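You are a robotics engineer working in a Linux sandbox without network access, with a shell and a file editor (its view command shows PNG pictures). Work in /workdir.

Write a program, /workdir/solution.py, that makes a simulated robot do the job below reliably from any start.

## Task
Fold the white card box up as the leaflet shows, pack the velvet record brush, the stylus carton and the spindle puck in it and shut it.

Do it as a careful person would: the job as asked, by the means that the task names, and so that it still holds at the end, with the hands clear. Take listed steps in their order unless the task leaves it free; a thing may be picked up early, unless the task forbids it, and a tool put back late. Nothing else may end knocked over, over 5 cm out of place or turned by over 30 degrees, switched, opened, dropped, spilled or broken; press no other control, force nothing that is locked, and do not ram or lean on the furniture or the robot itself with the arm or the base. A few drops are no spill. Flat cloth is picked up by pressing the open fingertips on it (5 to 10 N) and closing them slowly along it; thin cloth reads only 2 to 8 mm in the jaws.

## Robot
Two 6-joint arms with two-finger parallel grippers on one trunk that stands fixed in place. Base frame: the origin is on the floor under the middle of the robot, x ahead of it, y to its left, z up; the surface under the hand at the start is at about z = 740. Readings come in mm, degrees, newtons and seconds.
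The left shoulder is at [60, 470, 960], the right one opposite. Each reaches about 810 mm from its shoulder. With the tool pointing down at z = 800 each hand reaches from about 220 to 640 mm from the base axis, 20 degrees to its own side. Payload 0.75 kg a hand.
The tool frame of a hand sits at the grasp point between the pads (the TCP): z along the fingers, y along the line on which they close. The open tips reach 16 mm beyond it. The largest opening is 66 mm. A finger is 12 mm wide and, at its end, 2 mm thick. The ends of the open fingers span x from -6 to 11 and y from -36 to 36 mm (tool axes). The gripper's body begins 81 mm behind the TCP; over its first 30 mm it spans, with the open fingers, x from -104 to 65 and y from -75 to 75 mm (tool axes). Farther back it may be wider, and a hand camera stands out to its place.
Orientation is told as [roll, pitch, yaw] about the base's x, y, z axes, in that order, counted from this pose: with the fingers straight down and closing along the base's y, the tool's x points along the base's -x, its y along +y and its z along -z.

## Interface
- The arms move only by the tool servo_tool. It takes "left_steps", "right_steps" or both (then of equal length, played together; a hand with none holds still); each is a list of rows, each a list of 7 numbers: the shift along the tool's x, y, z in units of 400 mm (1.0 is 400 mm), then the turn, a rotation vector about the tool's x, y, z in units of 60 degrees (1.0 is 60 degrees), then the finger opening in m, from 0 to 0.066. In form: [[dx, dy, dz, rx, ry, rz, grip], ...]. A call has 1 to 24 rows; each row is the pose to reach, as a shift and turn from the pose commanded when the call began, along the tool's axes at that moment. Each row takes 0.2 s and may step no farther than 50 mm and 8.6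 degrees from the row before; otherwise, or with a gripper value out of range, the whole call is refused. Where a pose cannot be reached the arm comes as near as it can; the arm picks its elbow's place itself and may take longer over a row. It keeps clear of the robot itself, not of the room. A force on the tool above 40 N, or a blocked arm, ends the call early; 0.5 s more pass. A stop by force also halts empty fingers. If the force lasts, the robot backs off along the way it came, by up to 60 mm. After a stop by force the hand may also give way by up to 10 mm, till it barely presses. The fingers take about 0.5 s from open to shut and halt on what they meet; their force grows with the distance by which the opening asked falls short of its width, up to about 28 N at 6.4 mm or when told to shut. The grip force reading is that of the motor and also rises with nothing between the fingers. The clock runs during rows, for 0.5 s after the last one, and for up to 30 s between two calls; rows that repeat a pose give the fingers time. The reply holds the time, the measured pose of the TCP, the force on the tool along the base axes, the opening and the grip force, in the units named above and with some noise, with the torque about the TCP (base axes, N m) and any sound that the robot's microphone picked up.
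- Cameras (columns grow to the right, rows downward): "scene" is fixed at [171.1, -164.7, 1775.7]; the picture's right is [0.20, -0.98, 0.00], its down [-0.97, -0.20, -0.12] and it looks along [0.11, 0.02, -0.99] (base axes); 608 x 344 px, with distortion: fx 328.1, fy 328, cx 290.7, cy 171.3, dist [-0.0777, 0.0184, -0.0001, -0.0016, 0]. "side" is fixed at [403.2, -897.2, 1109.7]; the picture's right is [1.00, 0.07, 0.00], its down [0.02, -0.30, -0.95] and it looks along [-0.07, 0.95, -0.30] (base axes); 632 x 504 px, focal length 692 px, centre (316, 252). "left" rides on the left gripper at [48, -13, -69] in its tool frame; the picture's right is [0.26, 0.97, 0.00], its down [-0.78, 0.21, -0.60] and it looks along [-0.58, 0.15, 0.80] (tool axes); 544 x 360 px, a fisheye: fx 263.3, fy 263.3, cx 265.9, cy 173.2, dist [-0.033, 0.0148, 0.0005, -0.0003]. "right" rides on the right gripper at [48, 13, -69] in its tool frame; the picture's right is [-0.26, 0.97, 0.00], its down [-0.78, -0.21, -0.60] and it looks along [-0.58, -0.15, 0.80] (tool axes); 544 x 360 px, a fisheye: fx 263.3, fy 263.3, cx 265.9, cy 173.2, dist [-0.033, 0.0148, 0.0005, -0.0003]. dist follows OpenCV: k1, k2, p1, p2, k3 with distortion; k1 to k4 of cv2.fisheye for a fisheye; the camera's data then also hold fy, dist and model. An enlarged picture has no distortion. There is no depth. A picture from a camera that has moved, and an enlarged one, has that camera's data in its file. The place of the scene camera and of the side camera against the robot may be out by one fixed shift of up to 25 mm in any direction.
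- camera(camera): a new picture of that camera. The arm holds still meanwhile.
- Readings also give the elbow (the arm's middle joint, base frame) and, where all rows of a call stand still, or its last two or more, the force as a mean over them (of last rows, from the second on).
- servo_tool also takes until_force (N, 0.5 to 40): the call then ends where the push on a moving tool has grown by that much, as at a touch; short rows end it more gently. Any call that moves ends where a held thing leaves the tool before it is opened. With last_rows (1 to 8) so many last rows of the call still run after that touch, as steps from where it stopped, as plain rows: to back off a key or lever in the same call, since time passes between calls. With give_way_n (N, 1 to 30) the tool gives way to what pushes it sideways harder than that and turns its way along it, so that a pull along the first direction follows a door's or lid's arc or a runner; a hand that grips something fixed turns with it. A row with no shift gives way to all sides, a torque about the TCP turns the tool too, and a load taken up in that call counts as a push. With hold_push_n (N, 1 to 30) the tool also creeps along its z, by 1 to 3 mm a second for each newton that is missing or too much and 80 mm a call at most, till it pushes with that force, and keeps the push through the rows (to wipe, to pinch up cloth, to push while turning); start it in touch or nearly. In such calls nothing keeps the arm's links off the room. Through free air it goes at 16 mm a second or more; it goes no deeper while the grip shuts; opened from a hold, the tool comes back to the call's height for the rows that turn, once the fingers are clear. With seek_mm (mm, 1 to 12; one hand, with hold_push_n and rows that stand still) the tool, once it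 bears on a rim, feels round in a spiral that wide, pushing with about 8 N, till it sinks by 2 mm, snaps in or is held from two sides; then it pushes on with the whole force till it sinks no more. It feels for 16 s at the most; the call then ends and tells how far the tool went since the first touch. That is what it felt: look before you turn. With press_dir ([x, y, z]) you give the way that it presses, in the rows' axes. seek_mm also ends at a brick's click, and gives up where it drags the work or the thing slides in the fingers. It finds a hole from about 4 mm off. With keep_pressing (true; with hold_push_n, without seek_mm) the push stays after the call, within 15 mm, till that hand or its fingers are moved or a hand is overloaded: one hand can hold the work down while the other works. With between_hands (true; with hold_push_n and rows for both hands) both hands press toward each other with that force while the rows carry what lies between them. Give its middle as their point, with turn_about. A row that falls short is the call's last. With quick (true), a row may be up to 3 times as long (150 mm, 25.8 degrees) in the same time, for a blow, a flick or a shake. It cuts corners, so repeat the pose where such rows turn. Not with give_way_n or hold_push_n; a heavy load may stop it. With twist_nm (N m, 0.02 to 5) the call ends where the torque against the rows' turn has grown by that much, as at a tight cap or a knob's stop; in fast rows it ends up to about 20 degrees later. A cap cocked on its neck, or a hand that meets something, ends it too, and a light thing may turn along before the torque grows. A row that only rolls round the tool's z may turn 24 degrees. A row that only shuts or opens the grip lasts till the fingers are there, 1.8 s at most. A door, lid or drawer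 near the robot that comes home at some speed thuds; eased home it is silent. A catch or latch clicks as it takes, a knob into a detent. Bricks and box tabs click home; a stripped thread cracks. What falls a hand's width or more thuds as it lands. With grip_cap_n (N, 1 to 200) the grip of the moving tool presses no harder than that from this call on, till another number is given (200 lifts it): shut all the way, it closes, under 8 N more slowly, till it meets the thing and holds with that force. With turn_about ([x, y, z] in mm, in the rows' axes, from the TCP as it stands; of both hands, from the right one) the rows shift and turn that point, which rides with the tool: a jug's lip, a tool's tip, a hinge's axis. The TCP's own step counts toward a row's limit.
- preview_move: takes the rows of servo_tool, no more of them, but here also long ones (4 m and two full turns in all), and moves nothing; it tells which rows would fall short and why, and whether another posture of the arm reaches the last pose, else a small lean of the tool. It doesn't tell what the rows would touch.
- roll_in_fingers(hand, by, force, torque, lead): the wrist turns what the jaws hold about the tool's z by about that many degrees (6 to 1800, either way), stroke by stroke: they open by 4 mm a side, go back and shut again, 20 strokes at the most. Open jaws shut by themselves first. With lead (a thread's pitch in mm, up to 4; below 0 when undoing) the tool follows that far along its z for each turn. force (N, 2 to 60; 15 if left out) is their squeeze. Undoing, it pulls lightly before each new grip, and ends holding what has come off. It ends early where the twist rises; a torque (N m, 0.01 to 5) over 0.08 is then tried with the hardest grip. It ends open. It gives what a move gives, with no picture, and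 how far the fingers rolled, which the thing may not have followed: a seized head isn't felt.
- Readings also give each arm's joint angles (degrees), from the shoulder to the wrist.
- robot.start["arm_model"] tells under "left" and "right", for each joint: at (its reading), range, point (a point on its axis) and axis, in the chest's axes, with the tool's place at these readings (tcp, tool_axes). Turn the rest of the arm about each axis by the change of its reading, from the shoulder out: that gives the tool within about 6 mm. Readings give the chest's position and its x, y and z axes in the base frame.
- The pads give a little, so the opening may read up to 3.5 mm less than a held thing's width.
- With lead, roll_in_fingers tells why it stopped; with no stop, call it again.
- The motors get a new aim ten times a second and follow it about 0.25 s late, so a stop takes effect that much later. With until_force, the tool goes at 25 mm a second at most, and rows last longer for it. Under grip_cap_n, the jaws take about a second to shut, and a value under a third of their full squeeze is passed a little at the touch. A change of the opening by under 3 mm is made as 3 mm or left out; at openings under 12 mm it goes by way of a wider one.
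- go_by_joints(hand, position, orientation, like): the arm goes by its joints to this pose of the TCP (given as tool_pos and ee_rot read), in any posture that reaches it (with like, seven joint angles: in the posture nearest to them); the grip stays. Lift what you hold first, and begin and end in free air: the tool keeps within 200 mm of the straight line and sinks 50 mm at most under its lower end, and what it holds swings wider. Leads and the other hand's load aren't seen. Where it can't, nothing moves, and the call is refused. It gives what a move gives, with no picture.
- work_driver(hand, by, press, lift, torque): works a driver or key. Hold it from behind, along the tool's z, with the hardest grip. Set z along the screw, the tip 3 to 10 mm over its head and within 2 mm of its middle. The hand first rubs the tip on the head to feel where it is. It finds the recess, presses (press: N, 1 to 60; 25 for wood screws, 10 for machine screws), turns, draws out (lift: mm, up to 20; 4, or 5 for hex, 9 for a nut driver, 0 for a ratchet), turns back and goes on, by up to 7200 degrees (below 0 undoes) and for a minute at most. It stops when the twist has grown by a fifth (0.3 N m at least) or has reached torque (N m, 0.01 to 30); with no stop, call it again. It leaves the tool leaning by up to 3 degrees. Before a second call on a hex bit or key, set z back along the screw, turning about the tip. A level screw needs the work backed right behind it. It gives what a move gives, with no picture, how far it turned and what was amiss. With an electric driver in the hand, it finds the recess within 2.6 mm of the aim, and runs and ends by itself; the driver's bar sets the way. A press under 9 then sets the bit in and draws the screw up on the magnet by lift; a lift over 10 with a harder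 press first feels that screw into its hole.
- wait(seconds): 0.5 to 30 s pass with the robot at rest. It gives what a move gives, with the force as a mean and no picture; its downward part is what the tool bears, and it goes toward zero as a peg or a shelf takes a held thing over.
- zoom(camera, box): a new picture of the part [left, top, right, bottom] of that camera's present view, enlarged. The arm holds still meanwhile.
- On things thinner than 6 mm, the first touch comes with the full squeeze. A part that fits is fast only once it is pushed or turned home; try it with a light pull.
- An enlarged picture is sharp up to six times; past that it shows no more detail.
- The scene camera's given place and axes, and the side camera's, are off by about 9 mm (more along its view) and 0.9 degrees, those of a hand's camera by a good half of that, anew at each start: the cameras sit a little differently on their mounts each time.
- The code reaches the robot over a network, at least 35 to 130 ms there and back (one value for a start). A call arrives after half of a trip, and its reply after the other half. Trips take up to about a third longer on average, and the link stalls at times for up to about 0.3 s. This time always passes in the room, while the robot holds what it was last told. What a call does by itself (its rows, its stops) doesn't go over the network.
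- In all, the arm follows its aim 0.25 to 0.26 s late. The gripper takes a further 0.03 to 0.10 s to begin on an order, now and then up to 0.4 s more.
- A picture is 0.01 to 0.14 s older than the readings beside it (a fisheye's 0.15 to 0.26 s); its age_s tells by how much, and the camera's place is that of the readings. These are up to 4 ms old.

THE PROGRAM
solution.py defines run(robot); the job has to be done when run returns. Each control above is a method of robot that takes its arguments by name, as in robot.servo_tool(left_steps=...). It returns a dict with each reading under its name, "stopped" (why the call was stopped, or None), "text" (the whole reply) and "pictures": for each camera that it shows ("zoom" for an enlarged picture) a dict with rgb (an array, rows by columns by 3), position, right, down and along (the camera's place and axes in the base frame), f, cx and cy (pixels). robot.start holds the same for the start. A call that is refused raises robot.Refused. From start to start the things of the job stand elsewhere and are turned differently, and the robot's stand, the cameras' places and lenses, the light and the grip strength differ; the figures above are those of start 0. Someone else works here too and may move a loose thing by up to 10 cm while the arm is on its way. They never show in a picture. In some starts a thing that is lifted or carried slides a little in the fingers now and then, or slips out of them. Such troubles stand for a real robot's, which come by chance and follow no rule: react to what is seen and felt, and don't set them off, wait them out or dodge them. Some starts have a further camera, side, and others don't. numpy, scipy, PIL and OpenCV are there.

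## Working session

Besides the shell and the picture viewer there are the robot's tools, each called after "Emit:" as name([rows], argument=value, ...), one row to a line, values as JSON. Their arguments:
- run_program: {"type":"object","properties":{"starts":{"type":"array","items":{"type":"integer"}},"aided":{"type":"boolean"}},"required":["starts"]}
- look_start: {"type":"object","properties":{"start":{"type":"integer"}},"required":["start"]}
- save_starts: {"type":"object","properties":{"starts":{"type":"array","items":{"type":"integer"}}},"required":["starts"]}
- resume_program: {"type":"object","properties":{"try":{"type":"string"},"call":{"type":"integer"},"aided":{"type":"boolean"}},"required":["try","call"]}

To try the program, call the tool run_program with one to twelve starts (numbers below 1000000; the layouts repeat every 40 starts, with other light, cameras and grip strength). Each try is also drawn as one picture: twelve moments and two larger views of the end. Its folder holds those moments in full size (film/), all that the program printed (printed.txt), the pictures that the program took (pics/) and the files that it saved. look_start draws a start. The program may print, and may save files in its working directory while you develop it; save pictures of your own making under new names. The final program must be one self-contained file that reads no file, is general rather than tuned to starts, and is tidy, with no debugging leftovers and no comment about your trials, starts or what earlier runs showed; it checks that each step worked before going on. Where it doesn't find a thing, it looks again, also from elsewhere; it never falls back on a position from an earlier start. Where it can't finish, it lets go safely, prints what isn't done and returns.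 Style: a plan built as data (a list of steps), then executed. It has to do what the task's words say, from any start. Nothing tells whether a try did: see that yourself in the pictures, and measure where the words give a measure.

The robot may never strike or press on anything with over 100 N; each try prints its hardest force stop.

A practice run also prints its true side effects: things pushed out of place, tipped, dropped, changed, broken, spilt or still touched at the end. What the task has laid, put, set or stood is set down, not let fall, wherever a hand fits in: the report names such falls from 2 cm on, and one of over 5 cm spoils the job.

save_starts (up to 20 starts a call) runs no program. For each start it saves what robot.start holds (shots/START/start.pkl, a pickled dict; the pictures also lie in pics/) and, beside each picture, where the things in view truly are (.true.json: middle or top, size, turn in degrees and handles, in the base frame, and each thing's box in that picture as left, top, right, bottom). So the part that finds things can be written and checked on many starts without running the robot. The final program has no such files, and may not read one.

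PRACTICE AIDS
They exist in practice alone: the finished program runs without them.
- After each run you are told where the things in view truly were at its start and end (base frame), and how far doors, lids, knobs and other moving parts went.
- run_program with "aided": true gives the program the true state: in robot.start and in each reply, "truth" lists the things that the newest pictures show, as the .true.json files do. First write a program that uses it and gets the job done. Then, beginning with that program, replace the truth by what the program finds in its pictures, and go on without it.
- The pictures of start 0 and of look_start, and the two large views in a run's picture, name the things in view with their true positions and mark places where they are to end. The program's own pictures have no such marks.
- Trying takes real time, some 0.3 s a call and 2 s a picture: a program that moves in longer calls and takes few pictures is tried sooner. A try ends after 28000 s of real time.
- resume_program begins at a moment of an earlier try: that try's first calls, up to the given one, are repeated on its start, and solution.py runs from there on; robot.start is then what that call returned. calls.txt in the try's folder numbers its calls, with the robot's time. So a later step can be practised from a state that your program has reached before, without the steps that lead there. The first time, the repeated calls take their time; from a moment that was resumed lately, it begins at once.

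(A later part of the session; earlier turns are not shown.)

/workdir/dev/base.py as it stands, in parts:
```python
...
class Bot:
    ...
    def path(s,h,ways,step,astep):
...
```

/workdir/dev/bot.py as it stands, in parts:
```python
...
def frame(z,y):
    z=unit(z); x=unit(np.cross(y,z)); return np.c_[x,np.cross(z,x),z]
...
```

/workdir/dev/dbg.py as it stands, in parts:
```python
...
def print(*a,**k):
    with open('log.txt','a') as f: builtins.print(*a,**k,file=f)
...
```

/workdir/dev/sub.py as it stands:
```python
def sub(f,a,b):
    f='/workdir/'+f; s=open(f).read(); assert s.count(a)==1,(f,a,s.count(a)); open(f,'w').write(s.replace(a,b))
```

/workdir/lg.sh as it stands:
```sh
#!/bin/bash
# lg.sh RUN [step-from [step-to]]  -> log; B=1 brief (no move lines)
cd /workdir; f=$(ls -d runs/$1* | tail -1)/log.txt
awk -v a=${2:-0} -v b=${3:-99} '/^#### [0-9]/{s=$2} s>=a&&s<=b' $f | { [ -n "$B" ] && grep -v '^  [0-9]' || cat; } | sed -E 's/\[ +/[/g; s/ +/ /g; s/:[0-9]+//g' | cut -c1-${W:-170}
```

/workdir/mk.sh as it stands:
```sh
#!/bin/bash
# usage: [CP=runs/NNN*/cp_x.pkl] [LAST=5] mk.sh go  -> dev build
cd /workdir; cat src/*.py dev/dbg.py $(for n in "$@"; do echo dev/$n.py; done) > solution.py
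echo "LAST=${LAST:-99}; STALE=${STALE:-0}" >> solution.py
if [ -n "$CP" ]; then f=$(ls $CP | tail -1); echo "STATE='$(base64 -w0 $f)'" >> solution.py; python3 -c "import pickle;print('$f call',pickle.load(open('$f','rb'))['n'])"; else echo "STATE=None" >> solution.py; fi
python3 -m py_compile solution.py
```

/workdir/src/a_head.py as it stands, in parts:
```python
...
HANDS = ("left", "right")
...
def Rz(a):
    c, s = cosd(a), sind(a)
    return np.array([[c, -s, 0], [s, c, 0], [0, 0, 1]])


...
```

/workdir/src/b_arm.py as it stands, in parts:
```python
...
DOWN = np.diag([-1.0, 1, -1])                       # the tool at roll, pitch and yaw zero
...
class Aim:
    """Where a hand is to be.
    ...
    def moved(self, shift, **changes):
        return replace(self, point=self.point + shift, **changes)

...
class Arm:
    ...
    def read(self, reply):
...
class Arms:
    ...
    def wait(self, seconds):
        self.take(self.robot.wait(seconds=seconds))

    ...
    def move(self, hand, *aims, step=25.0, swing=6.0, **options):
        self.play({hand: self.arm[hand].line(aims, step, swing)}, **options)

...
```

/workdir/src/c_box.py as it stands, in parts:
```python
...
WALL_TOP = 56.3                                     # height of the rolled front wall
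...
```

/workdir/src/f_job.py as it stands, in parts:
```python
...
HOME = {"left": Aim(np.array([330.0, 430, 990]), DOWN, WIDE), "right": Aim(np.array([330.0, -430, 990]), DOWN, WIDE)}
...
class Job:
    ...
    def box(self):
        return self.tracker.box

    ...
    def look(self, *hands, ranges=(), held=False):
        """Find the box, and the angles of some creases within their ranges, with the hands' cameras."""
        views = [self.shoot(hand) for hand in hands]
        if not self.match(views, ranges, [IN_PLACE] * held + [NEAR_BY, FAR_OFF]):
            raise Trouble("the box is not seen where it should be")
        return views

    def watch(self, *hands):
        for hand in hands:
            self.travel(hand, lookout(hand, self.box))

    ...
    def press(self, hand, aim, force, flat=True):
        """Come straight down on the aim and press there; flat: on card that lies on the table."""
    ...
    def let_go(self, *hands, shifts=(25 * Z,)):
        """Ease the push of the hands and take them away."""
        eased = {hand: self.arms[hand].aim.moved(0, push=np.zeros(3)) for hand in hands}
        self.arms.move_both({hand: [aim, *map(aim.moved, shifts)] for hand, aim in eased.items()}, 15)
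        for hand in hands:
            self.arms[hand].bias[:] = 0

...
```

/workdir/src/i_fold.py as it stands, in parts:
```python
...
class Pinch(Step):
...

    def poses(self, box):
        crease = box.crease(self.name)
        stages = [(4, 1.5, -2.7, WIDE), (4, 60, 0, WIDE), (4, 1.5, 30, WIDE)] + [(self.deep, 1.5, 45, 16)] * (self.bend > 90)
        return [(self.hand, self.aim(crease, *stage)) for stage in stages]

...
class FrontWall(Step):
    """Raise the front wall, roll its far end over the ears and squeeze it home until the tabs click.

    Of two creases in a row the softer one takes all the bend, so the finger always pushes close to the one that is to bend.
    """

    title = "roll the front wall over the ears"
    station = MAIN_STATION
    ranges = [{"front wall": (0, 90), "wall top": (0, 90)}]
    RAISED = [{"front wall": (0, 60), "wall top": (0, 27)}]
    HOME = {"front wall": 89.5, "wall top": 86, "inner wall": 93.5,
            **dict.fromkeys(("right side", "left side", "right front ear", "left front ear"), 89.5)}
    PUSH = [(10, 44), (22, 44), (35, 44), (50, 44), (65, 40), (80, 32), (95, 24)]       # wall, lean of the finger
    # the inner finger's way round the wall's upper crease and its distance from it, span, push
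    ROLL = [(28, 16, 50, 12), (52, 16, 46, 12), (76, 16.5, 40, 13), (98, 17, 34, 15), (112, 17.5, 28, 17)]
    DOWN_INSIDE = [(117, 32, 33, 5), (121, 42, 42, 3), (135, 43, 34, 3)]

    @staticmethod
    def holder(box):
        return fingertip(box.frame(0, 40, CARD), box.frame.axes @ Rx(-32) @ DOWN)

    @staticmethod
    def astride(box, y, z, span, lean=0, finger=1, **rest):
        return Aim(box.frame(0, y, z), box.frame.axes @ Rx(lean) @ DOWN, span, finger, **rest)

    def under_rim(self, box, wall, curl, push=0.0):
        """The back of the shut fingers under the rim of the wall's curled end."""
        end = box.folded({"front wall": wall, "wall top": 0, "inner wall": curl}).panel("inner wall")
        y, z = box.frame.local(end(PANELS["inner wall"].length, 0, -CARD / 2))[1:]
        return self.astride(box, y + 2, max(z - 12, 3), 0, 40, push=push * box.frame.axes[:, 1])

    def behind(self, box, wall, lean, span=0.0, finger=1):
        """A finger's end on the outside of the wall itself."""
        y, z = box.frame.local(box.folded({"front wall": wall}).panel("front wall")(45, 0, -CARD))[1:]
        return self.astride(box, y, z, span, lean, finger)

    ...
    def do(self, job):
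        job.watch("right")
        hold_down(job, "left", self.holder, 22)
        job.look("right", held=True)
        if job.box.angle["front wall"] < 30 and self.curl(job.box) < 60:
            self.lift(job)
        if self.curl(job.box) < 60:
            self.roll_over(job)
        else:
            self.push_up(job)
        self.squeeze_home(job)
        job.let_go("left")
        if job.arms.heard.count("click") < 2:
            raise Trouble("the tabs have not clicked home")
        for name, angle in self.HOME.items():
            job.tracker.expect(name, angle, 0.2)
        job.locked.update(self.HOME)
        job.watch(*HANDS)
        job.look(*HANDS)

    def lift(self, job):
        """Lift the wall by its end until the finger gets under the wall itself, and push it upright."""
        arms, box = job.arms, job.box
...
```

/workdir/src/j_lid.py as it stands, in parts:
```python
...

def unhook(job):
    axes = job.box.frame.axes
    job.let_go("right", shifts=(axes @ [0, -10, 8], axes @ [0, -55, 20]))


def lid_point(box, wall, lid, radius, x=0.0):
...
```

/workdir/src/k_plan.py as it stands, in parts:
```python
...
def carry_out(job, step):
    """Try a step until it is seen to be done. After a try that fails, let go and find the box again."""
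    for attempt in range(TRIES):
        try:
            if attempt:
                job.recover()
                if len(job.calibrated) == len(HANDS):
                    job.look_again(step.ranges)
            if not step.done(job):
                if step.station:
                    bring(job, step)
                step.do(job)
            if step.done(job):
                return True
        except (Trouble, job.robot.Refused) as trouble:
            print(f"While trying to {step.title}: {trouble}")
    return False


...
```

```bash
cd /workdir && cat src/g_items.py; ls bak | tail -3; ls runs | tail -3; df -h . | tail -1
```

```text
# ---------------------------------------------------------------- carrying the things

def take_stock(job):
    """Chart the table and find what things the scene camera shows."""
    view = job.overview()
    if job.match([view], (), [[], FAR_OFF], ROUGH) and max(job.box.angle.values()) < 4:
        job.room = Room(view, job.box)
    for item in job.items:
        notice(job, item, view, (440, -170), 380)


def notice(job, item, view, middle, reach):
    """Take the place of an item from a view, if that shows it."""
    place = item.find(view, job.room, middle, reach)
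    if place is None:
        return False
    item.level = CARD * (abs(job.box.frame.local(on_table(*place).origin)[:2]) < 80).all()
    if item.level:
        finer = item.find(view, job.room, place, 60, item.level)
        place = place if finer is None else finer
    if item.place is not None:
        place[2] = item.place[2] + wrap(place[2] - item.place[2], 180)
    item.place = place
    return True


def spot(job, item):
    """Find an item anywhere: with the scene camera, or else with the right hand's from several places."""
    item.place = None
    take_stock(job)
    for x, y in [(420, -200), (330, -300), (520, -260), (330, -80), (520, -40), job.box.place[:2]]:
        views = (gaze("right", np.array([x, y, TABLE]), Rz(yaw) @ DOWN, 330) for yaw in (45, 0, 90, -45, 135))
        aim = next((aim for aim in views if job.possible("right", aim, 10)), None)
        if item.place is None and aim:
            job.travel("right", aim)
            notice(job, item, job.shoot("right"), (x, y), 200)
    if item.place is None:
        raise Trouble(f"the {item.name} is not seen")


def sight(job, item, aim):
    """Find an item with the right hand drawn back from an aim at it. Returns whether it lies where it was expected."""
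    before = item.place
    job.hover("right", aim.moved(aim.axes @ [10, 0, -80]), 75)
    view = job.shoot("right")
    if not (notice(job, item, view, before, 70) or notice(job, item, view, before, 170)):
        spot(job, item)
    return apart(before, item.place) < 12


@dataclass
class Grip:
    """How the right hand holds an item: turned against its length, rolled across the fingers, pitched along them."""
    item: Item
    turned: float
    roll: float
    pitch: float

    @property
    def width(self):
        return self.item.size[self.turned % 180 == 0] / cosd(self.roll)

    def aim(self, place, level, play=0.0, **rest):
        span = min(self.width + play, WIDE)
        point = np.array([*place[:2], TABLE + level + (3.5 if self.roll else 5) + span * abs(sind(self.roll)) / 2])
        return replace(fingertip(point, Rz(place[2] + self.turned) @ Rx(self.roll) @ Ry(self.pitch) @ DOWN, span), **rest)

    def fits(self, job, place, level, play, obstacles):
        aim = self.aim(place, level, play)
        return job.possible("right", aim) and aim.gap(obstacles[obstacles[:, 2] > aim.point[2] - 1]) > 3

    def way(self, target, level, obstacles):
        """Aims that carry the item to above a target, no higher than what stands in the way asks for."""
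        item = self.item
        places = np.linspace(item.place, target, int(apart(item.place, target) / 15) + 2)
        near = np.linalg.norm(places[:, None, :2] - obstacles[:, :2], axis=2) < np.hypot(*item.size[:2]) / 2 + 22
        heights = np.where(near, obstacles[:, 2] - TABLE, max(item.level, level)).max(1) + 10
        heights = np.maximum.accumulate([max(heights[i:] - 22 * np.arange(len(heights) - i)) for i in range(len(heights))])
        return [self.aim(place, height, grip=0) for place, height in zip(places, heights)]


def grips(item, upright):
    """The ways to hold an item, the best first; upright: only those with which the hand fits into the box."""
    turns = range(0, 360, 45 if item.round else 180 if upright or item.size[0] > 54 else 90)
    rolls = (0,) if upright or item.round else (0, 8, -8, 15, -15)
    ways = [Grip(item, *way) for way in product(turns, rolls, range(-40, 41, 8))]
    return sorted(ways, key=lambda grip: 3 * abs(grip.roll) + abs(grip.pitch) + grip.width / 2)


def handy(job, item, place, spare):
    """Whether the item, lying at this place, can easily be taken for packing."""
    return any(abs(grip.pitch) <= 16 and job.possible("right", grip.aim(place, 0, 20), spare) for grip in grips(item, True))


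def choose_grip(job, item, targets, level, upright):
    """The best grip that takes the item from its place to one of the targets, with that target."""
    obstacles, symmetry = job.obstacles(item), 45 if item.round else 180
    for grip in grips(item, upright):
        if not grip.fits(job, item.place, item.level, 20, obstacles):
            continue
        for x, y, yaw in targets:
            turning = sorted(wrap(yaw - item.place[2] + np.arange(0, 360, symmetry)), key=abs)
            for target in (np.array([x, y, item.place[2] + by]) for by in turning if abs(by) < 140):
                if grip.fits(job, target, level, 10, obstacles):
                    way = grip.way(target, level, obstacles)
                    if all(job.possible("right", aim, -4) for aim in way):
                        if abs(np.diff([job.arms["right"].solve(aim) for aim in way], axis=0)).max() < 30:
                            return grip, target
    raise NoGrip(f"no grip takes the {item.name} to where it should go")


def pick_up(job, item, targets, level, upright):
    """Close the right hand on an item that is to go to one of the targets. Returns the grip and the target."""
    arms, arm = job.arms, job.arms["right"]
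    if item.place is None:
        spot(job, item)
    for _ in range(4):
        grip, target = choose_grip(job, item, targets, level, upright)
        if sight(job, item, grip.aim(item.place, item.level)):
            break
    else:
        raise Trouble(f"the {item.name} does not stay where it was seen")
    aim = grip.aim(item.place, item.level, 20)
    job.travel("right", aim.moved(22 * Z))
    arms.settle("right")
    arms.move("right", aim, step=7)
    if arm.now(aim).point[2] > aim.point[2] + 5:
        raise Trouble(f"a finger has come down on the {item.name}")
    arms.move("right", grip.aim(item.place, item.level, grip=0), rest=8, grip_cap_n=item.squeeze)
    if not -6 < arm.opening - grip.width < 4:
        raise Trouble(f"the fingers have missed the {item.name}")
    return grip, target


def set_down(job, grip, target, level):
    """Lower the held item on to its target, let it go and see where it has come to lie."""
    item, arms = grip.item, job.arms
    arms.move("right", grip.aim(target, level + 8, grip=0), step=15, carrying=True)
    arms.move("right", grip.aim(target, level - 1, grip=0), step=4)
    free = grip.aim(target, level, 10)
    arms.move("right", free, rest=2, grip_cap_n=200)
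    item.place, item.level = target, level
    arms.move("right", arms["right"].lifted(free, TABLE + 80), step=15)
    sight(job, item, grip.aim(target, level))


def move_item(job, item, targets, level=0.0):
    """Carry an item to the first of the targets that will do; those at a level above the table are in the box."""
    box = job.box
    grip, target = pick_up(job, item, targets, level, upright=level > 0)
    way = grip.way(target, level, job.obstacles(item))
    if level:
        job.watch("left")
    job.arms.move("right", *way, step=16, carrying=True)
    if level and not (job.match([job.shoot("left")], (), [NEAR_BY, FAR_OFF]) and apart(box.place, job.box.place) < 7):
        job.arms.move("right", *way[::-1], step=16, carrying=True)
        set_down(job, grip, item.place, item.level)
        raise Trouble("the box has been moved")
    set_down(job, grip, target, level)


def drag(job, item, goal):
    """Press on top of an item and draw it some way toward a goal, past what else lies there."""
    obstacles, way = job.obstacles(item), np.r_[goal[:2] - item.place[:2], 0]

    def clearance(shift):
        return min(np.linalg.norm(item.outline(item.place + shift)[:, None, :2] - obstacles[:, :2], axis=2).min(), 15)

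    shift = max((Rz(by) @ unit(way) * min(np.linalg.norm(way), 60) for by in (0, 25, -25, 50, -50)), key=clearance)
    for lean, side, heading in product(range(0, 61, 6), (0, 90, -90, 45, -45), range(0, 360, 15)):
        aim = fingertip(item.top, Rz(heading) @ Ry(-lean) @ Rz(side) @ DOWN)
        if all(job.possible("right", end, 3) and end.gap(obstacles) > 3 for end in (aim, aim.moved(shift))):
            break
    else:
        raise Trouble(f"the {item.name} is out of reach")
    if sight(job, item, aim):
        job.press("right", replace(aim, point=item.top), item.squeeze, flat=False)
        held = job.arms["right"].aim
        job.arms.move("right", held.moved(shift, push=held.push + 0.4 * item.squeeze * unit(shift)), step=6, rest=2)
        job.let_go("right")
        item.place = item.place + shift
        sight(job, item, aim.moved(shift))
src_087
src_090
src_094
094_start137
094_start138
094_start139
/dev/vda        252G   11G   71G  14% /
```

```bash
cd /workdir && python3 - <<'E'
import sys; sys.path.insert(0,'dev')
from sub import sub
sub('src/j_lid.py','''def unhook(job):
    axes = job.box.frame.axes
    job.let_go(''','''def unhook(job):
    """The fingers open first, for the wall's top may have wedged between them."""
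    axes = job.box.frame.axes
    job.arms.move("right", replace(job.arms["right"].aim, span=28, push=np.zeros(3)), rest=2)
    job.let_go(''')
sub('src/k_plan.py','except (Trouble, job.robot.Refused) as trouble:','except (Trouble, ValueError, job.robot.Refused) as trouble:')
E
CP='runs/094_start137/cp_14.pkl' ./mk.sh go
```

```text
runs/094_start137/cp_14.pkl call 563
```

Emit:
resume_program(try="094_start137", call=563, aided=true)

```text
start 137: the program ran to its end; ended at 1620 s after 152 calls; force stops 0; side effects: none; picture: runs/095_start137/film.png
truly, at the start (base frame, mm): white card box middle [339.0, 106.0, 741.0], turned -7.0 degrees; velvet record brush middle [490.0, -305.0, 750.0], turned 158.0 degrees; white card box inside top [339.0, 108.0, 743.0], turned -7.0 degrees; stylus carton middle [272.0, -148.0, 749.0], turned -107.0 degrees; spindle puck middle [228.0, -286.0, 748.0], turned 19.0 degrees; white card box front wall middle [327.0, -2.0, 741.0], turned to -0.0 degrees (shut 90.0, open 0.0); white card box right side middle [451.0, 93.0, 741.0], turned to -0.0 degrees (shut 90.0, open 0.0); white card box wall top middle [323.0, -31.0, 741.0], turned to -0.0 degrees (shut 90.0, open 0.0); white card box left side middle [226.0, 119.0, 741.0], turned to -0.0 degrees (shut 90.0, open 0.0); white card box back wall middle [351.0, 213.0, 741.0], turned to -0.0 degrees (shut 90.0, open 0.0); white card box right front ear middle [439.0, -14.0, 741.0], turned to -0.0 degrees (shut 90.0, open 0.0); white card box inner wall middle [320.0, -61.0, 741.0], turned to -0.0 degrees (shut 90.0, open 0.0); white card box left front ear middle [214.0, 12.0, 741.0], turned to -0.0 degrees (shut 90.0, open 0.0); white card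 box right back ear middle [463.0, 200.0, 741.0], turned to 0.0 degrees (shut 90.0, open 0.0); white card box left back ear middle [239.0, 226.0, 741.0], turned to 0.0 degrees (shut 90.0, open 0.0); white card box lid middle [363.0, 316.0, 741.0], turned to 0.0 degrees (shut 90.0, open 0.0)
truly, at the end (base frame, mm): white card box middle [427.0, -14.0, 741.0], turned 4.0 degrees; velvet record brush middle [404.0, 0.0, 753.0], turned -177.0 degrees; white card box inside top [427.0, -12.0, 743.0], turned 4.0 degrees; stylus carton middle [398.0, -47.0, 752.0], turned -87.0 degrees; spindle puck middle [459.0, -49.0, 751.0], turned -66.0 degrees; box leaflet middle [648.0, 257.0, 873.0], turned -73.0 degrees; white card box wall top middle [432.0, -92.0, 795.0], turned to 87.5 degrees (shut 90.0, open 0.0); white card box left front ear middle [375.0, -95.0, 768.0], turned to 89.6 degrees (shut 90.0, open 0.0); white card box front wall middle [432.0, -95.0, 768.0], turned to 89.5 degrees (shut 90.0, open 0.0); white card box lid flap middle [431.0, -84.0, 776.0], turned to 88.3 degrees (shut 90.0, open 0.0); white card box inner wall middle [432.0, -88.0, 769.0], turned to 91.8 degrees (shut 90.0, open 0.0); patching spool middle [296.0, -790.0, 767.0], turned -90.0 degrees; notions tin middle [426.0, -770.0, 757.0], turned -90.0 degrees; white card box left back ear middle [365.0, 61.0, 768.0], turned to 89.5 degrees (shut 90.0, open 0.0); white card box back wall middle [422.0, 69.0, 768.0], turned to 87.5 degrees (shut 90.0, open 0.0); white card box right front ear middle [489.0, -88.0, 768.0], turned to 89.6 degrees (shut 90.0, open 0.0)
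truly, parts that move: white card box front wall turns from 90 (shut) to 0 (open) degrees: -0 at the start, -0.1 to 90.5 on the way, 89.5 at the end; white card box right side turns from 90 (shut) to 0 (open) degrees: -0 at the start, -0 to 150.8 on the way, 89.8 at the end; white card box wall top turns from 90 (shut) to 0 (open) degrees: -0 at the start, -0.1 to 97.4 on the way, 87.5 at the end; white card box left side turns from 90 (shut) to 0 (open) degrees: -0 at the start, -0 to 158.7 on the way, 90.4 at the end; white card box back wall turns from 90 (shut) to 0 (open) degrees: -0 at the start, -0.5 to 90.6 on the way, 87.5 at the end; white card box right front ear turns from 90 (shut) to 0 (open) degrees: -0 at the start, -44.6 to 155.8 on the way, 89.6 at the end; white card box inner wall turns from 90 (shut) to 0 (open) degrees: -0 at the start, -0 to 109.4 on the way, 91.8 at the end; white card box left front ear turns from 90 (shut) to 0 (open) degrees: -0 at the start, -71.3 to 159.8 on the way, 89.6 at the end
```

```bash
cd /workdir && grep -E "unhook|!!|####|While" runs/095_start137/log.txt | sed -E 's/:[0-9]+//g' | cut -c1-260
```

```text
#### 15 fold the back wall and the lid up call 563 t=0
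  586 unhook<do r [  0.2 -73.5  57.1] e [ 1.3 -1.9  1.5] F [ 6  5 -8] o27.8/0.0 
  587 let_go<unhook r [  -1.9 -128.9   75.8] e [-0.9 -2.2  0.2] F [ 9  5 -7] o27.8/0.0 
#### 16 pack the velvet record brush call 592 t=1342.5
#### 17 pack the stylus carton call 611 t=1384.7
While trying to pack the stylus carton: the fingers have missed the stylus carton
#### 18 pack the spindle puck call 656 t=1492.7
#### 19 shut the lid call 674 t=1529.3
  687 unhook<bring_over r [  0.3 -75.9  60.1] e [ 3.3 -0.6  3.5] F [ 6  4 -5] o28.1/0.2 FW=89.5
  688 let_go<unhook r [  -1.7 -132.8   76. ] e [ 1.3 -2.6 -0.6] F [10  4 -7] o28.1/0.0 LID=54.5 BW=89.4
#### ALL DONE  {'box': (427, -14, 741, 4, 0), 'brush': (404, 0, 753, -177, 0), 'carton': (398, -47, 752, -87, 0), 'puck': (459, -49, 751, -66, 0), 'FL': 88.3, 'LID': 91.3, 'LW': 93.1, 'RW': 91.2, 'WT': 87.5, 'BW': 87.5, 'FW': 89.5, 'LFE': 89.6, 'IW': 91.8, 'RB
```

View /workdir/runs/095_start137/film.png

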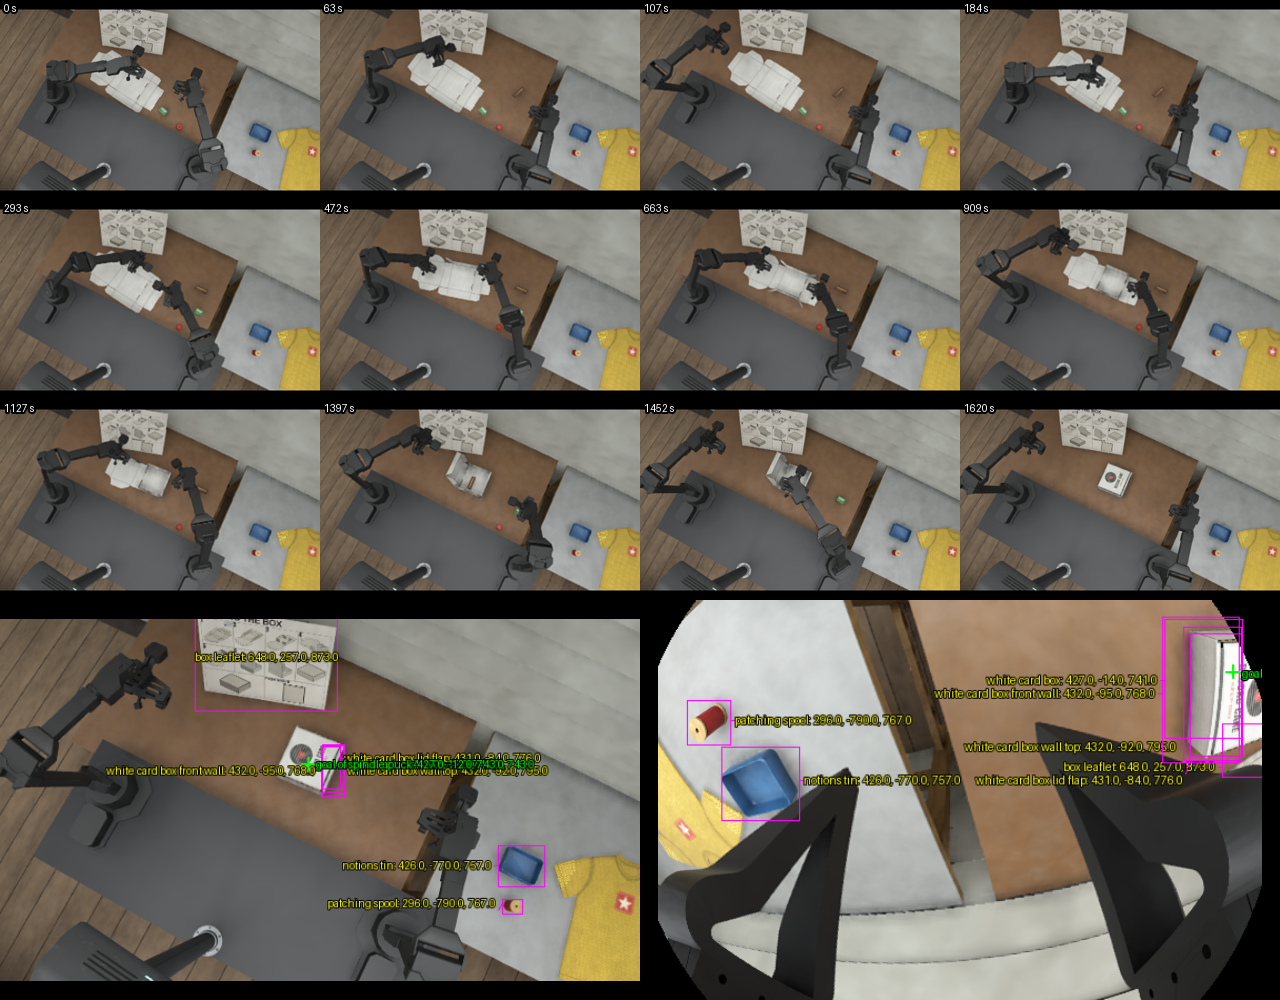

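```bash
cd /workdir && ./lg.sh 095_start137 17 17 | cut -c1-220 | head -40
```

```text
#### 17 pack the stylus carton call 611 t=1384.7
 613 travel<watch r [-30.5 -267.1 150.3] e [-0.6 1.6 0.3] F [12 6 0] o65.9/0.0 
* 615 look<do l+r ok 228/248 at [424.2 -13.3 2.8] d[-2.8 -2.3 -1.2]
> grip stylus carton 0 0 0 [361. -361.5 90. ] -> [402. -50.4 92.8] 0.0s
 616 travel<hover r [-80.1 -354.7 84.8] e [0.8 -0.1 -0.2] F [9 4 -3] o65.9/0.0 
+ 617 sight<pick_up r carton (array([365., -359., 90.]), np.float64(0.0), array([-4., -1., -1.]))
 618 travel<pick_up r [-76.4 -342.2 26.9] e [-0.2 0.2 -0.1] F [2 0 4] o58.1/0.0 carton=(447,-337,749,-93,0)
 619 pick_up<move_item r [-76.4 -341.8 6.4] e [-0.1 0.5 1.4] F [2 2 4] o58.1/0.0 
 620 pick_up<move_item r [-76.8 -342. 4.8] e [-0.6 0.3 -0.2] F [0 -1 2] o0.0/14.5 
While trying to pack the stylus carton: the fingers have missed the stylus carton
 621 withdraw<recover r [-77.1 -340.7 98.7] e [-0.3 1.3 -1.3] F [0 1 -8] o0.0/14.2 
 622 travel<watch r [-28.5 -270.4 148.8] e [-0.9 -1.4 -1.2] F [-9 -6 -1] o65.5/0.1 
* 624 look<look_again l+r ok 227/246 at [424.2 -13.4 2.8] d[-2.8 -2.4 -1.2]
* 626 look<do l+r ok 226/247 at [424.1 -13.4 2.8] d[-2.9 -2.4 -1.2]
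> grip stylus carton 0 0 0 [365. -359. 90.] -> [401.9 -50.5 92.8] 0.0s
 627 travel<hover r [-76.6 -352.9 86. ] e [-0.1 -0.6 1. ] F [10 4 -3] o65.5/0.0 
+ 628 sight<pick_up r carton not seen
+ 628 sight<pick_up r carton not seen
 629 travel<go_home l [-72. 449.1 249.2] e [0.2 1.6 -0.8] F [9 -2 3] o65.5/0.0 
 630 travel<go_home r [-114.3 -413.2 250. ] e [0.1 -1.7 0. ] F [2 2 -5] o65.5/0.1 
 633 travel<overview l [-123.5 85.2 250.3] e [-0.4 1.2 0.3] F [-7 11 -4] o65.5/0.1 
 636 travel<overview l [-71.6 448.6 249.8] e [0.6 1.1 -0.2] F [9 -2 2] o65.5/0.1 
 638 travel<overview r [-127.8 -45.5 250. ] e [1.7 -0.7 -0. ] F [-6 -13 -5] o65.5/0.2 
 641 travel<overview r [-115.6 -411.7 250.7] e [-1.1 -0.2 0.7] F [10 2 3] o65.5/0.0 
* 641 take_stock<spot s ok 293/308 at [424.1 -13.4 2.8] d[-2.9 -2.4 -1.2]
+ 641 take_stock<spot s brush (array([402. , 0.3, 2.9]), np.float64(3.0), array([-1. , -2.7, -0.1]))
+ 641 take_stock<spot s carton (array([441., -341., -90.]), np.float64(0.0), array([-6., -4., 3.]))
+ 641 take_stock<spot s puck (array([221. , -287.5, 0. ]), np.float64(0.0), array([-7. , -1.5, -19. ]))
> grip stylus carton 0 0 0 [441. -341. -90.] -> [395.9 -50.8 -87.2] 0.0s
 642 travel<hover r [0.8 -318.2 84.8] e [-0.5 -0.1 -0.2] F [-9 -4 2] o65.5/0.0 
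+ 643 sight<pick_up r carton (array([442.6, -343.3, -93.4]), np.float64(0.0), array([-4.4, -6.3, -0.4]))
 644 travel<pick_up r [2.5 -329.8 28. ] e [0.2 0.6 1. ] F [3 2 5] o57.4/0.0 
 645 pick_up<move_item r [1.8 -331.2 5.2] e [-0.5 -0.7 0.2] F [0 1 4] o57.4/0.1 
 646 pick_up<move_item r [0.9 -331.4 3.6] e [-1.4 -1. -1.4] F [0 0 6] o37.4/5.2 carton=(445,-337,749,-93,0)
 647 travel<watch l [0.3 311. 245.7] e [-0.8 0.7 0.7] F [-9 5 -4] o65.5/0.1 
 649 move_item<do r [-29.9 -37. 71.3] e [0.1 -1. 1.1] F [-10 -12 0] o37.4/5.5 carton=(398,-45,817,-87,0)
* 650 move_item<do l ok 80/82 at [425. -12.6 3.1] d[-2. -1.6 -0.9]
 651 set_down<move_item r [-31.9 -38. 14.8] e [-0.8 -1.4 -1.2] F [-2 -3 3] o37.4/5.9 carton=(397,-45,760,-87,0)
 652 set_down<move_item r [-31.1 -36.8 7.1] e [-0. -0.1 0.1] F [2 3 4] o37.4/5.8 carton=(398,-44,753,-87,0)
 653 set_down<move_item r [-32.3 -36.9 6. ] e [-1.2 -0.3 -2. ] F [4 5 -1] o48.1/0.0 
```

```bash
cd /workdir && python3 - <<'E'
import glob,re,ast
keys='RS LS RFE LFE RBE LBE FW WT IW BW LID RW LW FL'.split()
print('     ',' '.join(f'{k:>5}' for k in keys))
for d in sorted(glob.glob('runs/09[345]_start*')):
    t=open(d+'/log.txt').read()
    m=re.search(r"ALL DONE.*?(\{.*\})",t)
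    if not m: print(d,'-'); continue
    T=ast.literal_eval(m[1])
    print(d[-3:],' ',' '.join(f'{T.get(k,0):5.1f}' for k in keys), T['box'], [T[k][2] for k in('brush','carton','puck')])
E
```

```text
         RS    LS   RFE   LFE   RBE   LBE    FW    WT    IW    BW   LID    RW    LW    FL
120    90.1  90.2  89.6  89.6  89.5  89.5  89.5  91.2  88.6  87.6  92.4  90.9  96.0  86.8 (395, -11, 741, -3, 0) [753, 752, 751]
121    90.0  90.0  89.6  89.6  89.5  89.5  89.5  84.4  95.5  87.6  92.1  93.9  94.4  86.8 (409, -5, 741, 1, 0) [753, 752, 752]
122    90.2  90.1  89.6  89.6  89.5  89.5  89.5  84.6  94.6  87.6  92.2  95.2  93.6  87.5 (395, -4, 741, 1, 0) [753, 752, 751]
123    89.9  90.1  89.6  89.6  89.5  89.5  89.5  86.2  93.0  87.6  92.3  94.9  91.9  87.4 (403, 2, 741, 2, 0) [753, 752, 751]
124    90.3  90.3  89.6  89.6  90.7  91.0  89.5  85.3  93.9  87.7  92.1  98.1  94.3  87.6 (407, 4, 741, -1, 0) [753, 752, 751]
125    90.5  91.0  89.6  89.6  89.5  89.5  89.5  83.8  95.4  87.5  91.0  92.9  93.7  88.5 (409, -13, 741, 4, 0) [753, 752, 751]
126    89.9  89.9  89.6  89.6  89.5  89.5  89.5  82.8  96.4  87.6  92.3  93.7  92.5  87.4 (421, -26, 741, 1, 0) [753, 752, 751]
127    90.1  90.1  89.6  89.6  89.5  89.5  89.5  82.1  97.1  87.6  92.3  94.6  93.5  87.4 (396, 1, 741, 0, 0) [753, 752, 751]
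128    90.3  90.3  89.6  89.6  89.5  89.5  89.5  84.6  94.6  87.6  92.3  92.3  93.9  87.5 (403, -6, 741, -2, 0) [753, 752, 751]
129    90.1  90.1  89.6  89.6  89.5  89.5  89.5  84.5  94.6  87.6  92.4  95.3  93.9  87.3 (407, 0, 741, -1, 0) [753, 752, 751]
130    90.1  90.1  89.6  89.6  89.5  89.5  89.5  82.5  96.7  87.5  90.7  93.6  93.8  88.8 (399, -4, 741, -3, 0) [753, 752, 752]
131    90.1  90.0  89.6  89.6  89.5  89.5  89.5  80.5  98.6  87.6  91.8  90.6  91.5  87.8 (408, -6, 741, -1, 0) [753, 752, 752]
132    90.1  90.1  89.6  89.6  89.5  89.5  89.5  85.9  93.3  87.6  92.1  90.6  93.3  87.6 (401, -1, 741, -1, 0) [753, 752, 751]
133    90.0  90.1  89.6  89.6  89.5  89.5  89.5  86.6  92.6  87.6  92.3  93.1  91.8  87.4 (406, 6, 741, -1, 0) [753, 752, 751]
134    90.2  90.1  89.6  89.6  89.5  89.5  89.5  84.4  94.8  87.6  92.3  95.0  93.9  87.4 (400, 7, 741, 0, 0) [753, 752, 751]
135    90.0  90.0  89.6  89.6  89.5  89.5  89.5  89.0  90.2  87.6  91.6  94.9  93.7  88.0 (396, -6, 741, -2, 0) [753, 752, 751]
136    90.0  90.0  89.6  89.6  89.5  89.5  89.5  86.4  92.8  87.6  92.3  94.0  92.8  87.4 (399, -2, 741, 0, 0) [753, 752, 751]
137    89.8  90.4  89.6  89.6  89.5  89.5  89.5  88.2  91.0  87.7  93.6  91.0  92.9  86.2 (427, -64, 741, 5, 0) [753, 752, 751]
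138    90.0  90.0  89.6  89.6  89.5  89.5  89.5  86.0  93.2  87.5  90.9  93.2  92.5  88.6 (406, 0, 741, 0, 0) [753, 752, 751]
139    90.1  90.1  89.6  89.6  89.5  89.5  89.5  87.0  92.2  87.6  92.4  94.6  93.2  87.4 (393, 12, 741, 0, 0) [753, 752, 751]
137    89.8  90.4  89.6  89.6  89.5  89.5  89.5  87.5  91.8  87.5  91.3  91.2  93.1  88.3 (427, -14, 741, 4, 0) [753, 752, 751]
```

```bash
cd /workdir && for s in 094_start131 093_start120 093_start127 094_start135; do echo == $s; awk '/#### 11/{f=1} f' runs/$s/log.txt | grep -E "^  .*WT=|click" | sed -E 's/:[0-9]+//g; s/ e \[[^]]*\]//' | cut -c1-200 | tail -14; done
```

```text
== 094_start131
  409 lift<do r [  -0.  -138.2    4.7] F [-8 -6  4] o0.0/23.2 FW=21.0 WT=8.3 IW=28.9
  410 lift<do r [  1.1 -83.8  43.8] F [-8 -8  2] o0.0/23.7 FW=87.3 WT=1.8 IW=16.7 RFE=89.3
  418 roll_over<do r [  0.1 -79.6  70.9] F [11 10 -3] o50.0/0.1 FW=89.3 WT=3.8 IW=20.0
  419 roll_over<do r [ -2.  -62.1  45.3] F [-7 -6  9] o28.2/1.2 LS=90.0 FW=88.1 WT=96.9 IW=33.5 RS=90.1
  422 squeeze_home<do r [  2.4 -80.7  23. ] F [11 12  1] o19.4/26.8 FW=90.5 WT=84.5 IW=78.4
  423 squeeze_home<do r [  2.3 -79.8  22. ] F [9 7 2] o9.2/33.3 WT=70.3 IW=109.8
!! heard click, click
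  424 squeeze_home<do r [  2.5 -80.7  22.3] F [-7 -8  6] o8.8/33.4 WT=80.3 IW=100.2
== 093_start120
  395 roll_over<do r [  2.  -79.8  71.6] F [10  9 -1] o49.3/0.1 RFE=93.0 WT=6.6 IW=21.1 LFE=92.8
  396 roll_over<do r [ -0.4 -65.6  46.6] F [-4 -7  9] o28.2/0.2 RS=90.1 FW=88.1 RFE=89.9 WT=97.0 IW=31.1 LFE=89.6
  398 roll_over<do r [  1.8 -49.2  28.8] F [-2 -3  9] o34.2/3.6 FW=90.5 WT=98.0 IW=37.6
  400 squeeze_home<do r [  3.3 -84.1  25.4] F [8 8 1] o21.8/22.3 WT=95.5 IW=62.9
  401 squeeze_home<do r [  3.5 -83.3  24.8] F [5 4 4] o17.6/17.2 FW=88.9 WT=90.5 IW=71.8
  402 squeeze_home<do r [  3.8 -83.8  25.3] F [-10 -14   9] o19.5/22.8 FW=90.5 WT=85.3 IW=77.2
  403 squeeze_home<do r [  4.2 -82.4  24.6] F [5 2 4] o9.3/24.8 WT=70.3 IW=109.7
!! heard click, click
  404 squeeze_home<do r [  3.9 -83.4  24.9] F [-10 -15  10] o9.3/25.0 WT=80.3 IW=100.1
  555 press<hold_down r [ -0.6 -75.2  57.2] F [ 1  1 13] o15.4/4.8 WT=82.2 IW=97.0
  558 travel<lift_end l [  1.9 335.4   4.1] F [-7 -1  5] o0.0/19.7 WT=86.2 IW=93.0
  560 lift_end<do l [  0.2 228.6 129.8] F [-3  2 -5] o0.0/19.7 WT=87.4 IW=91.8 LID=39.4 FL=57.4
  568 do l [ -0.2 143.9   4.3] F [-6  5  6] o0.0/19.4 BW=11.8 WT=89.1 IW=90.1 LID=63.9
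  570 do l [ 2.9 77.1 54.6] F [-6  5  8] o0.0/19.6 box=(398,-6,741,-4,0) BW=88.9 WT=90.6 IW=88.6 LID=35.1
== 093_start127
  404 lift<do r [   0.5 -138.     6. ] F [-7 -7  6] o0.0/25.5 FW=21.2 WT=9.4 IW=30.5
  405 lift<do r [  1.5 -82.9  45.7] F [ -9 -10   3] o0.0/25.7 FW=89.8 LFE=89.6 WT=1.4 IW=16.6 RFE=89.6
  413 roll_over<do r [  0.  -80.6  70.7] F [11 10 -3] o50.2/0.1 WT=3.8 IW=19.4
  414 roll_over<do r [ -1.2 -64.2  46.3] F [-6 -7 11] o28.2/0.0 LS=90.1 FW=88.1 WT=97.0 IW=32.4 RS=90.1
  418 squeeze_home<do r [  0.9 -81.9  25.2] F [2 4 0] o18.9/28.4 FW=90.5 LFE=90.5 WT=84.2 IW=78.8 RFE=90.5
  419 squeeze_home<do r [  1.5 -81.   24.4] F [4 5 4] o9.3/30.9 LFE=89.6 WT=68.0 IW=111.9 RFE=89.6
!! heard click, click
  420 squeeze_home<do r [  1.7 -82.   24.5] F [-14 -16  10] o9.0/31.4 WT=80.5 IW=99.9
  574 do l [ -0.6 144.3   4.6] F [-5  5  5] o0.0/22.9 WT=81.4 IW=97.7 BW=13.9 LID=62.2
== 094_start135
  422 lift<do r [   0.7 -138.5    4.7] F [-9 -7  5] o0.0/21.6 IW=31.5 WT=9.5 FW=18.9
  423 lift<do r [  0.9 -83.5  45.4] F [-10  -9   3] o0.0/21.9 IW=16.3 LFE=89.4 WT=1.6 FW=87.3 RFE=89.4
  431 roll_over<do r [ -0.2 -80.9  69.5] F [13 11 -3] o50.0/0.0 IW=19.5 WT=3.9 FW=90.1
  432 roll_over<do r [ -2.4 -63.8  46.1] F [-6 -8 11] o27.8/0.6 IW=33.0 WT=97.5 RS=90.1
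  435 squeeze_home<do r [  1.2 -82.3  23.7] F [7 9 1] o21.0/23.4 IW=70.6 WT=89.9
  436 squeeze_home<do r [  1.5 -80.8  22.8] F [2 0 3] o9.1/28.0 IW=109.4 WT=70.7
!! heard click, click
  437 squeeze_home<do r [  1.8 -82.   23.4] F [-14 -15  10] o9.2/28.3 IW=100.2 WT=80.2
  576 travel<lift_end l [ -2.9 333.5   4.4] F [-6  0  5] o0.0/20.8 IW=95.6 WT=83.5
  579 lift_end<do l [  3.4 228.4 132.2] F [ 0  3 -5] o0.0/20.3 IW=93.9 WT=85.3 LID=39.9 FL=57.6
  587 do l [  1.  144.6   5. ] F [-5  4  4] o0.0/22.0 IW=92.7 WT=86.6 BW=12.9 LID=62.8
  589 do l [ 1.3 81.  47.3] F [-6  9  4] o0.0/21.8 IW=90.3 WT=88.9 BW=90.5 LID=35.9
```

```bash
cd /workdir && python3 - <<'E'
import sys; sys.path.insert(0,'dev')
from sub import sub
sub('src/i_fold.py','''    HOME = {"front wall": 89.5, "wall top": 86, "inner wall": 93.5,''','''    HOME = {"front wall": 89.5, "wall top": 89, "inner wall": 90.5,''')
sub('src/i_fold.py','''    def poses(self, box):
        aims = [self.under_rim(box, 0, 10).moved(-25 * Y), self.behind(box, *self.PUSH[0]).moved(-9 * Y),
                self.astride(box, -41, 54, 56), self.astride(box, -62, 14, 21, -6)]''','''    @staticmethod
    def on_top(box):
        """The ends of the shut fingers across the top of the rolled wall."""
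        return Aim(box.frame(0, -76, WALL_TOP), box.frame.axes @ Rz(90) @ DOWN)

    def poses(self, box):
        aims = [self.under_rim(box, 0, 10).moved(-25 * Y), self.behind(box, *self.PUSH[0]).moved(-9 * Y),
                self.astride(box, -41, 54, 56), self.astride(box, -62, 14, 21, -6), self.on_top(box)]''')
sub('src/i_fold.py','''        job.locked.update(self.HOME)
        job.watch(*HANDS)
        job.look(*HANDS)
''','''        job.locked.update(self.HOME)
        job.watch(*HANDS)
        job.look(*HANDS)
        job.press("right", self.on_top(job.box), 18, flat=False)
        job.let_go("right")
''')
sub('src/i_fold.py','''"""Raise the front wall, roll its far end over the ears and squeeze it home until the tabs click.''','''"""Raise the front wall, roll its far end over the ears, squeeze it until the tabs click and press its top level.''')
E
CP='runs/094_start131/cp_10.pkl' LAST=12 ./mk.sh go
```

```text
runs/094_start131/cp_10.pkl call 398
```

Emit:
resume_program(try="094_start131", call=398, aided=true)

```text
start 131: the program ran to its end; ended at 1077 s after 64 calls; force stops 0; side effects: none; picture: runs/096_start131/film.png
truly, at the start (base frame, mm): white card box middle [419.0, 193.0, 741.0], turned 18.0 degrees; velvet record brush middle [451.0, -108.0, 750.0], turned -24.0 degrees; white card box inside top [419.0, 194.0, 743.0], turned 18.0 degrees; stylus carton middle [443.0, -251.0, 749.0], turned -100.0 degrees; spindle puck middle [327.0, -74.0, 748.0], turned -29.0 degrees; white card box left side middle [311.0, 158.0, 741.0], turned to 0.0 degrees (shut 90.0, open 0.0); white card box left front ear middle [344.0, 56.0, 741.0], turned to -0.0 degrees (shut 90.0, open 0.0); white card box left back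 ear middle [279.0, 261.0, 741.0], turned to 0.0 degrees (shut 90.0, open 0.0); white card box front wall middle [452.0, 90.0, 741.0], turned to -0.0 degrees (shut 90.0, open 0.0); white card box back wall middle [386.0, 296.0, 741.0], turned to -0.0 degrees (shut 90.0, open 0.0); white card box wall top middle [461.0, 61.0, 741.0], turned to -0.0 degrees (shut 90.0, open 0.0); white card box inner wall middle [470.0, 33.0, 741.0], turned to -0.0 degrees (shut 90.0, open 0.0); white card box right side middle [527.0, 227.0, 741.0], turned to -0.0 degrees (shut 90.0, open 0.0); white card box left lid wing middle [256.0, 366.0, 741.0], turned to 0.0 degrees (shut 90.0, open 0.0); white card box right front ear middle [559.0, 124.0, 741.0], turned to -0.0 degrees (shut 90.0, open 0.0); white card box right back ear middle [494.0, 329.0, 741.0], turned to 0.0 degrees (shut 90.0, open 0.0)
truly, at the end (base frame, mm): white card box middle [408.0, 0.0, 742.0], turned 2.0 degrees; velvet record brush middle [395.0, -353.0, 750.0], turned -1.0 degrees; white card box inside top [408.0, 1.0, 743.0], turned 2.0 degrees; stylus carton middle [504.0, -295.0, 749.0], turned -91.0 degrees; spindle puck middle [324.0, -338.0, 748.0], turned -30.0 degrees; white card box right lid wing middle [482.0, 217.0, 762.0], turned to 91.0 degrees (shut 90.0, open 0.0); white card box lid middle [400.0, 211.0, 741.0], turned to 0.0 degrees (shut 90.0, open 0.0); white card box lid flap middle [397.0, 309.0, 742.0], turned to 0.1 degrees (shut 90.0, open 0.0); white card box right back ear middle [462.0, 78.0, 768.0], turned to 92.8 degrees (shut 90.0, open 0.0); white card box back wall middle [404.0, 108.0, 742.0], turned to -0.0 degrees (shut 90.0, open 0.0); white card box wall top middle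 [411.0, -79.0, 795.0], turned to 86.0 degrees (shut 90.0, open 0.0); white card box left back ear middle [348.0, 75.0, 768.0], turned to 92.0 degrees (shut 90.0, open 0.0); white card box left lid wing middle [298.0, 210.0, 742.0], turned to 0.1 degrees (shut 90.0, open 0.0); white card box front wall middle [411.0, -82.0, 768.0], turned to 89.5 degrees (shut 90.0, open 0.0); white card box right side middle [494.0, 3.0, 768.0], turned to 90.0 degrees (shut 90.0, open 0.0); white card box inner wall middle [411.0, -75.0, 769.0], turned to 93.2 degrees (shut 90.0, open 0.0)
truly, parts that move: white card box left side turns from 90 (shut) to 0 (open) degrees: 0 at the start, 0 to 151.4 on the way, 90 at the end; white card box left front ear turns from 90 (shut) to 0 (open) degrees: -0 at the start, -46.8 to 159.9 on the way, 89.6 at the end; white card box left back ear turns from 90 (shut) to 0 (open) degrees: 0 at the start, -46.8 to 166.5 on the way, 92 at the end; white card box front wall turns from 90 (shut) to 0 (open) degrees: -0 at the start, -0.1 to 90.5 on the way, 89.5 at the end; white card box back wall turns from 90 (shut) to 0 (open) degrees: -0 at the start, -0.2 to 0.1 on the way, -0 at the end; white card box wall top turns from 90 (shut) to 0 (open) degrees: -0 at the start, -0.3 to 97.2 on the way, 86 at the end; white card box inner wall turns from 90 (shut) to 0 (open) degrees: -0 at the start, -0 to 111.5 on the way, 93.2 at the end; white card box right side turns from 90 (shut) to 0 (open) degrees: -0 at the start, -0 to 156.3 on the way, 90 at the end
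```

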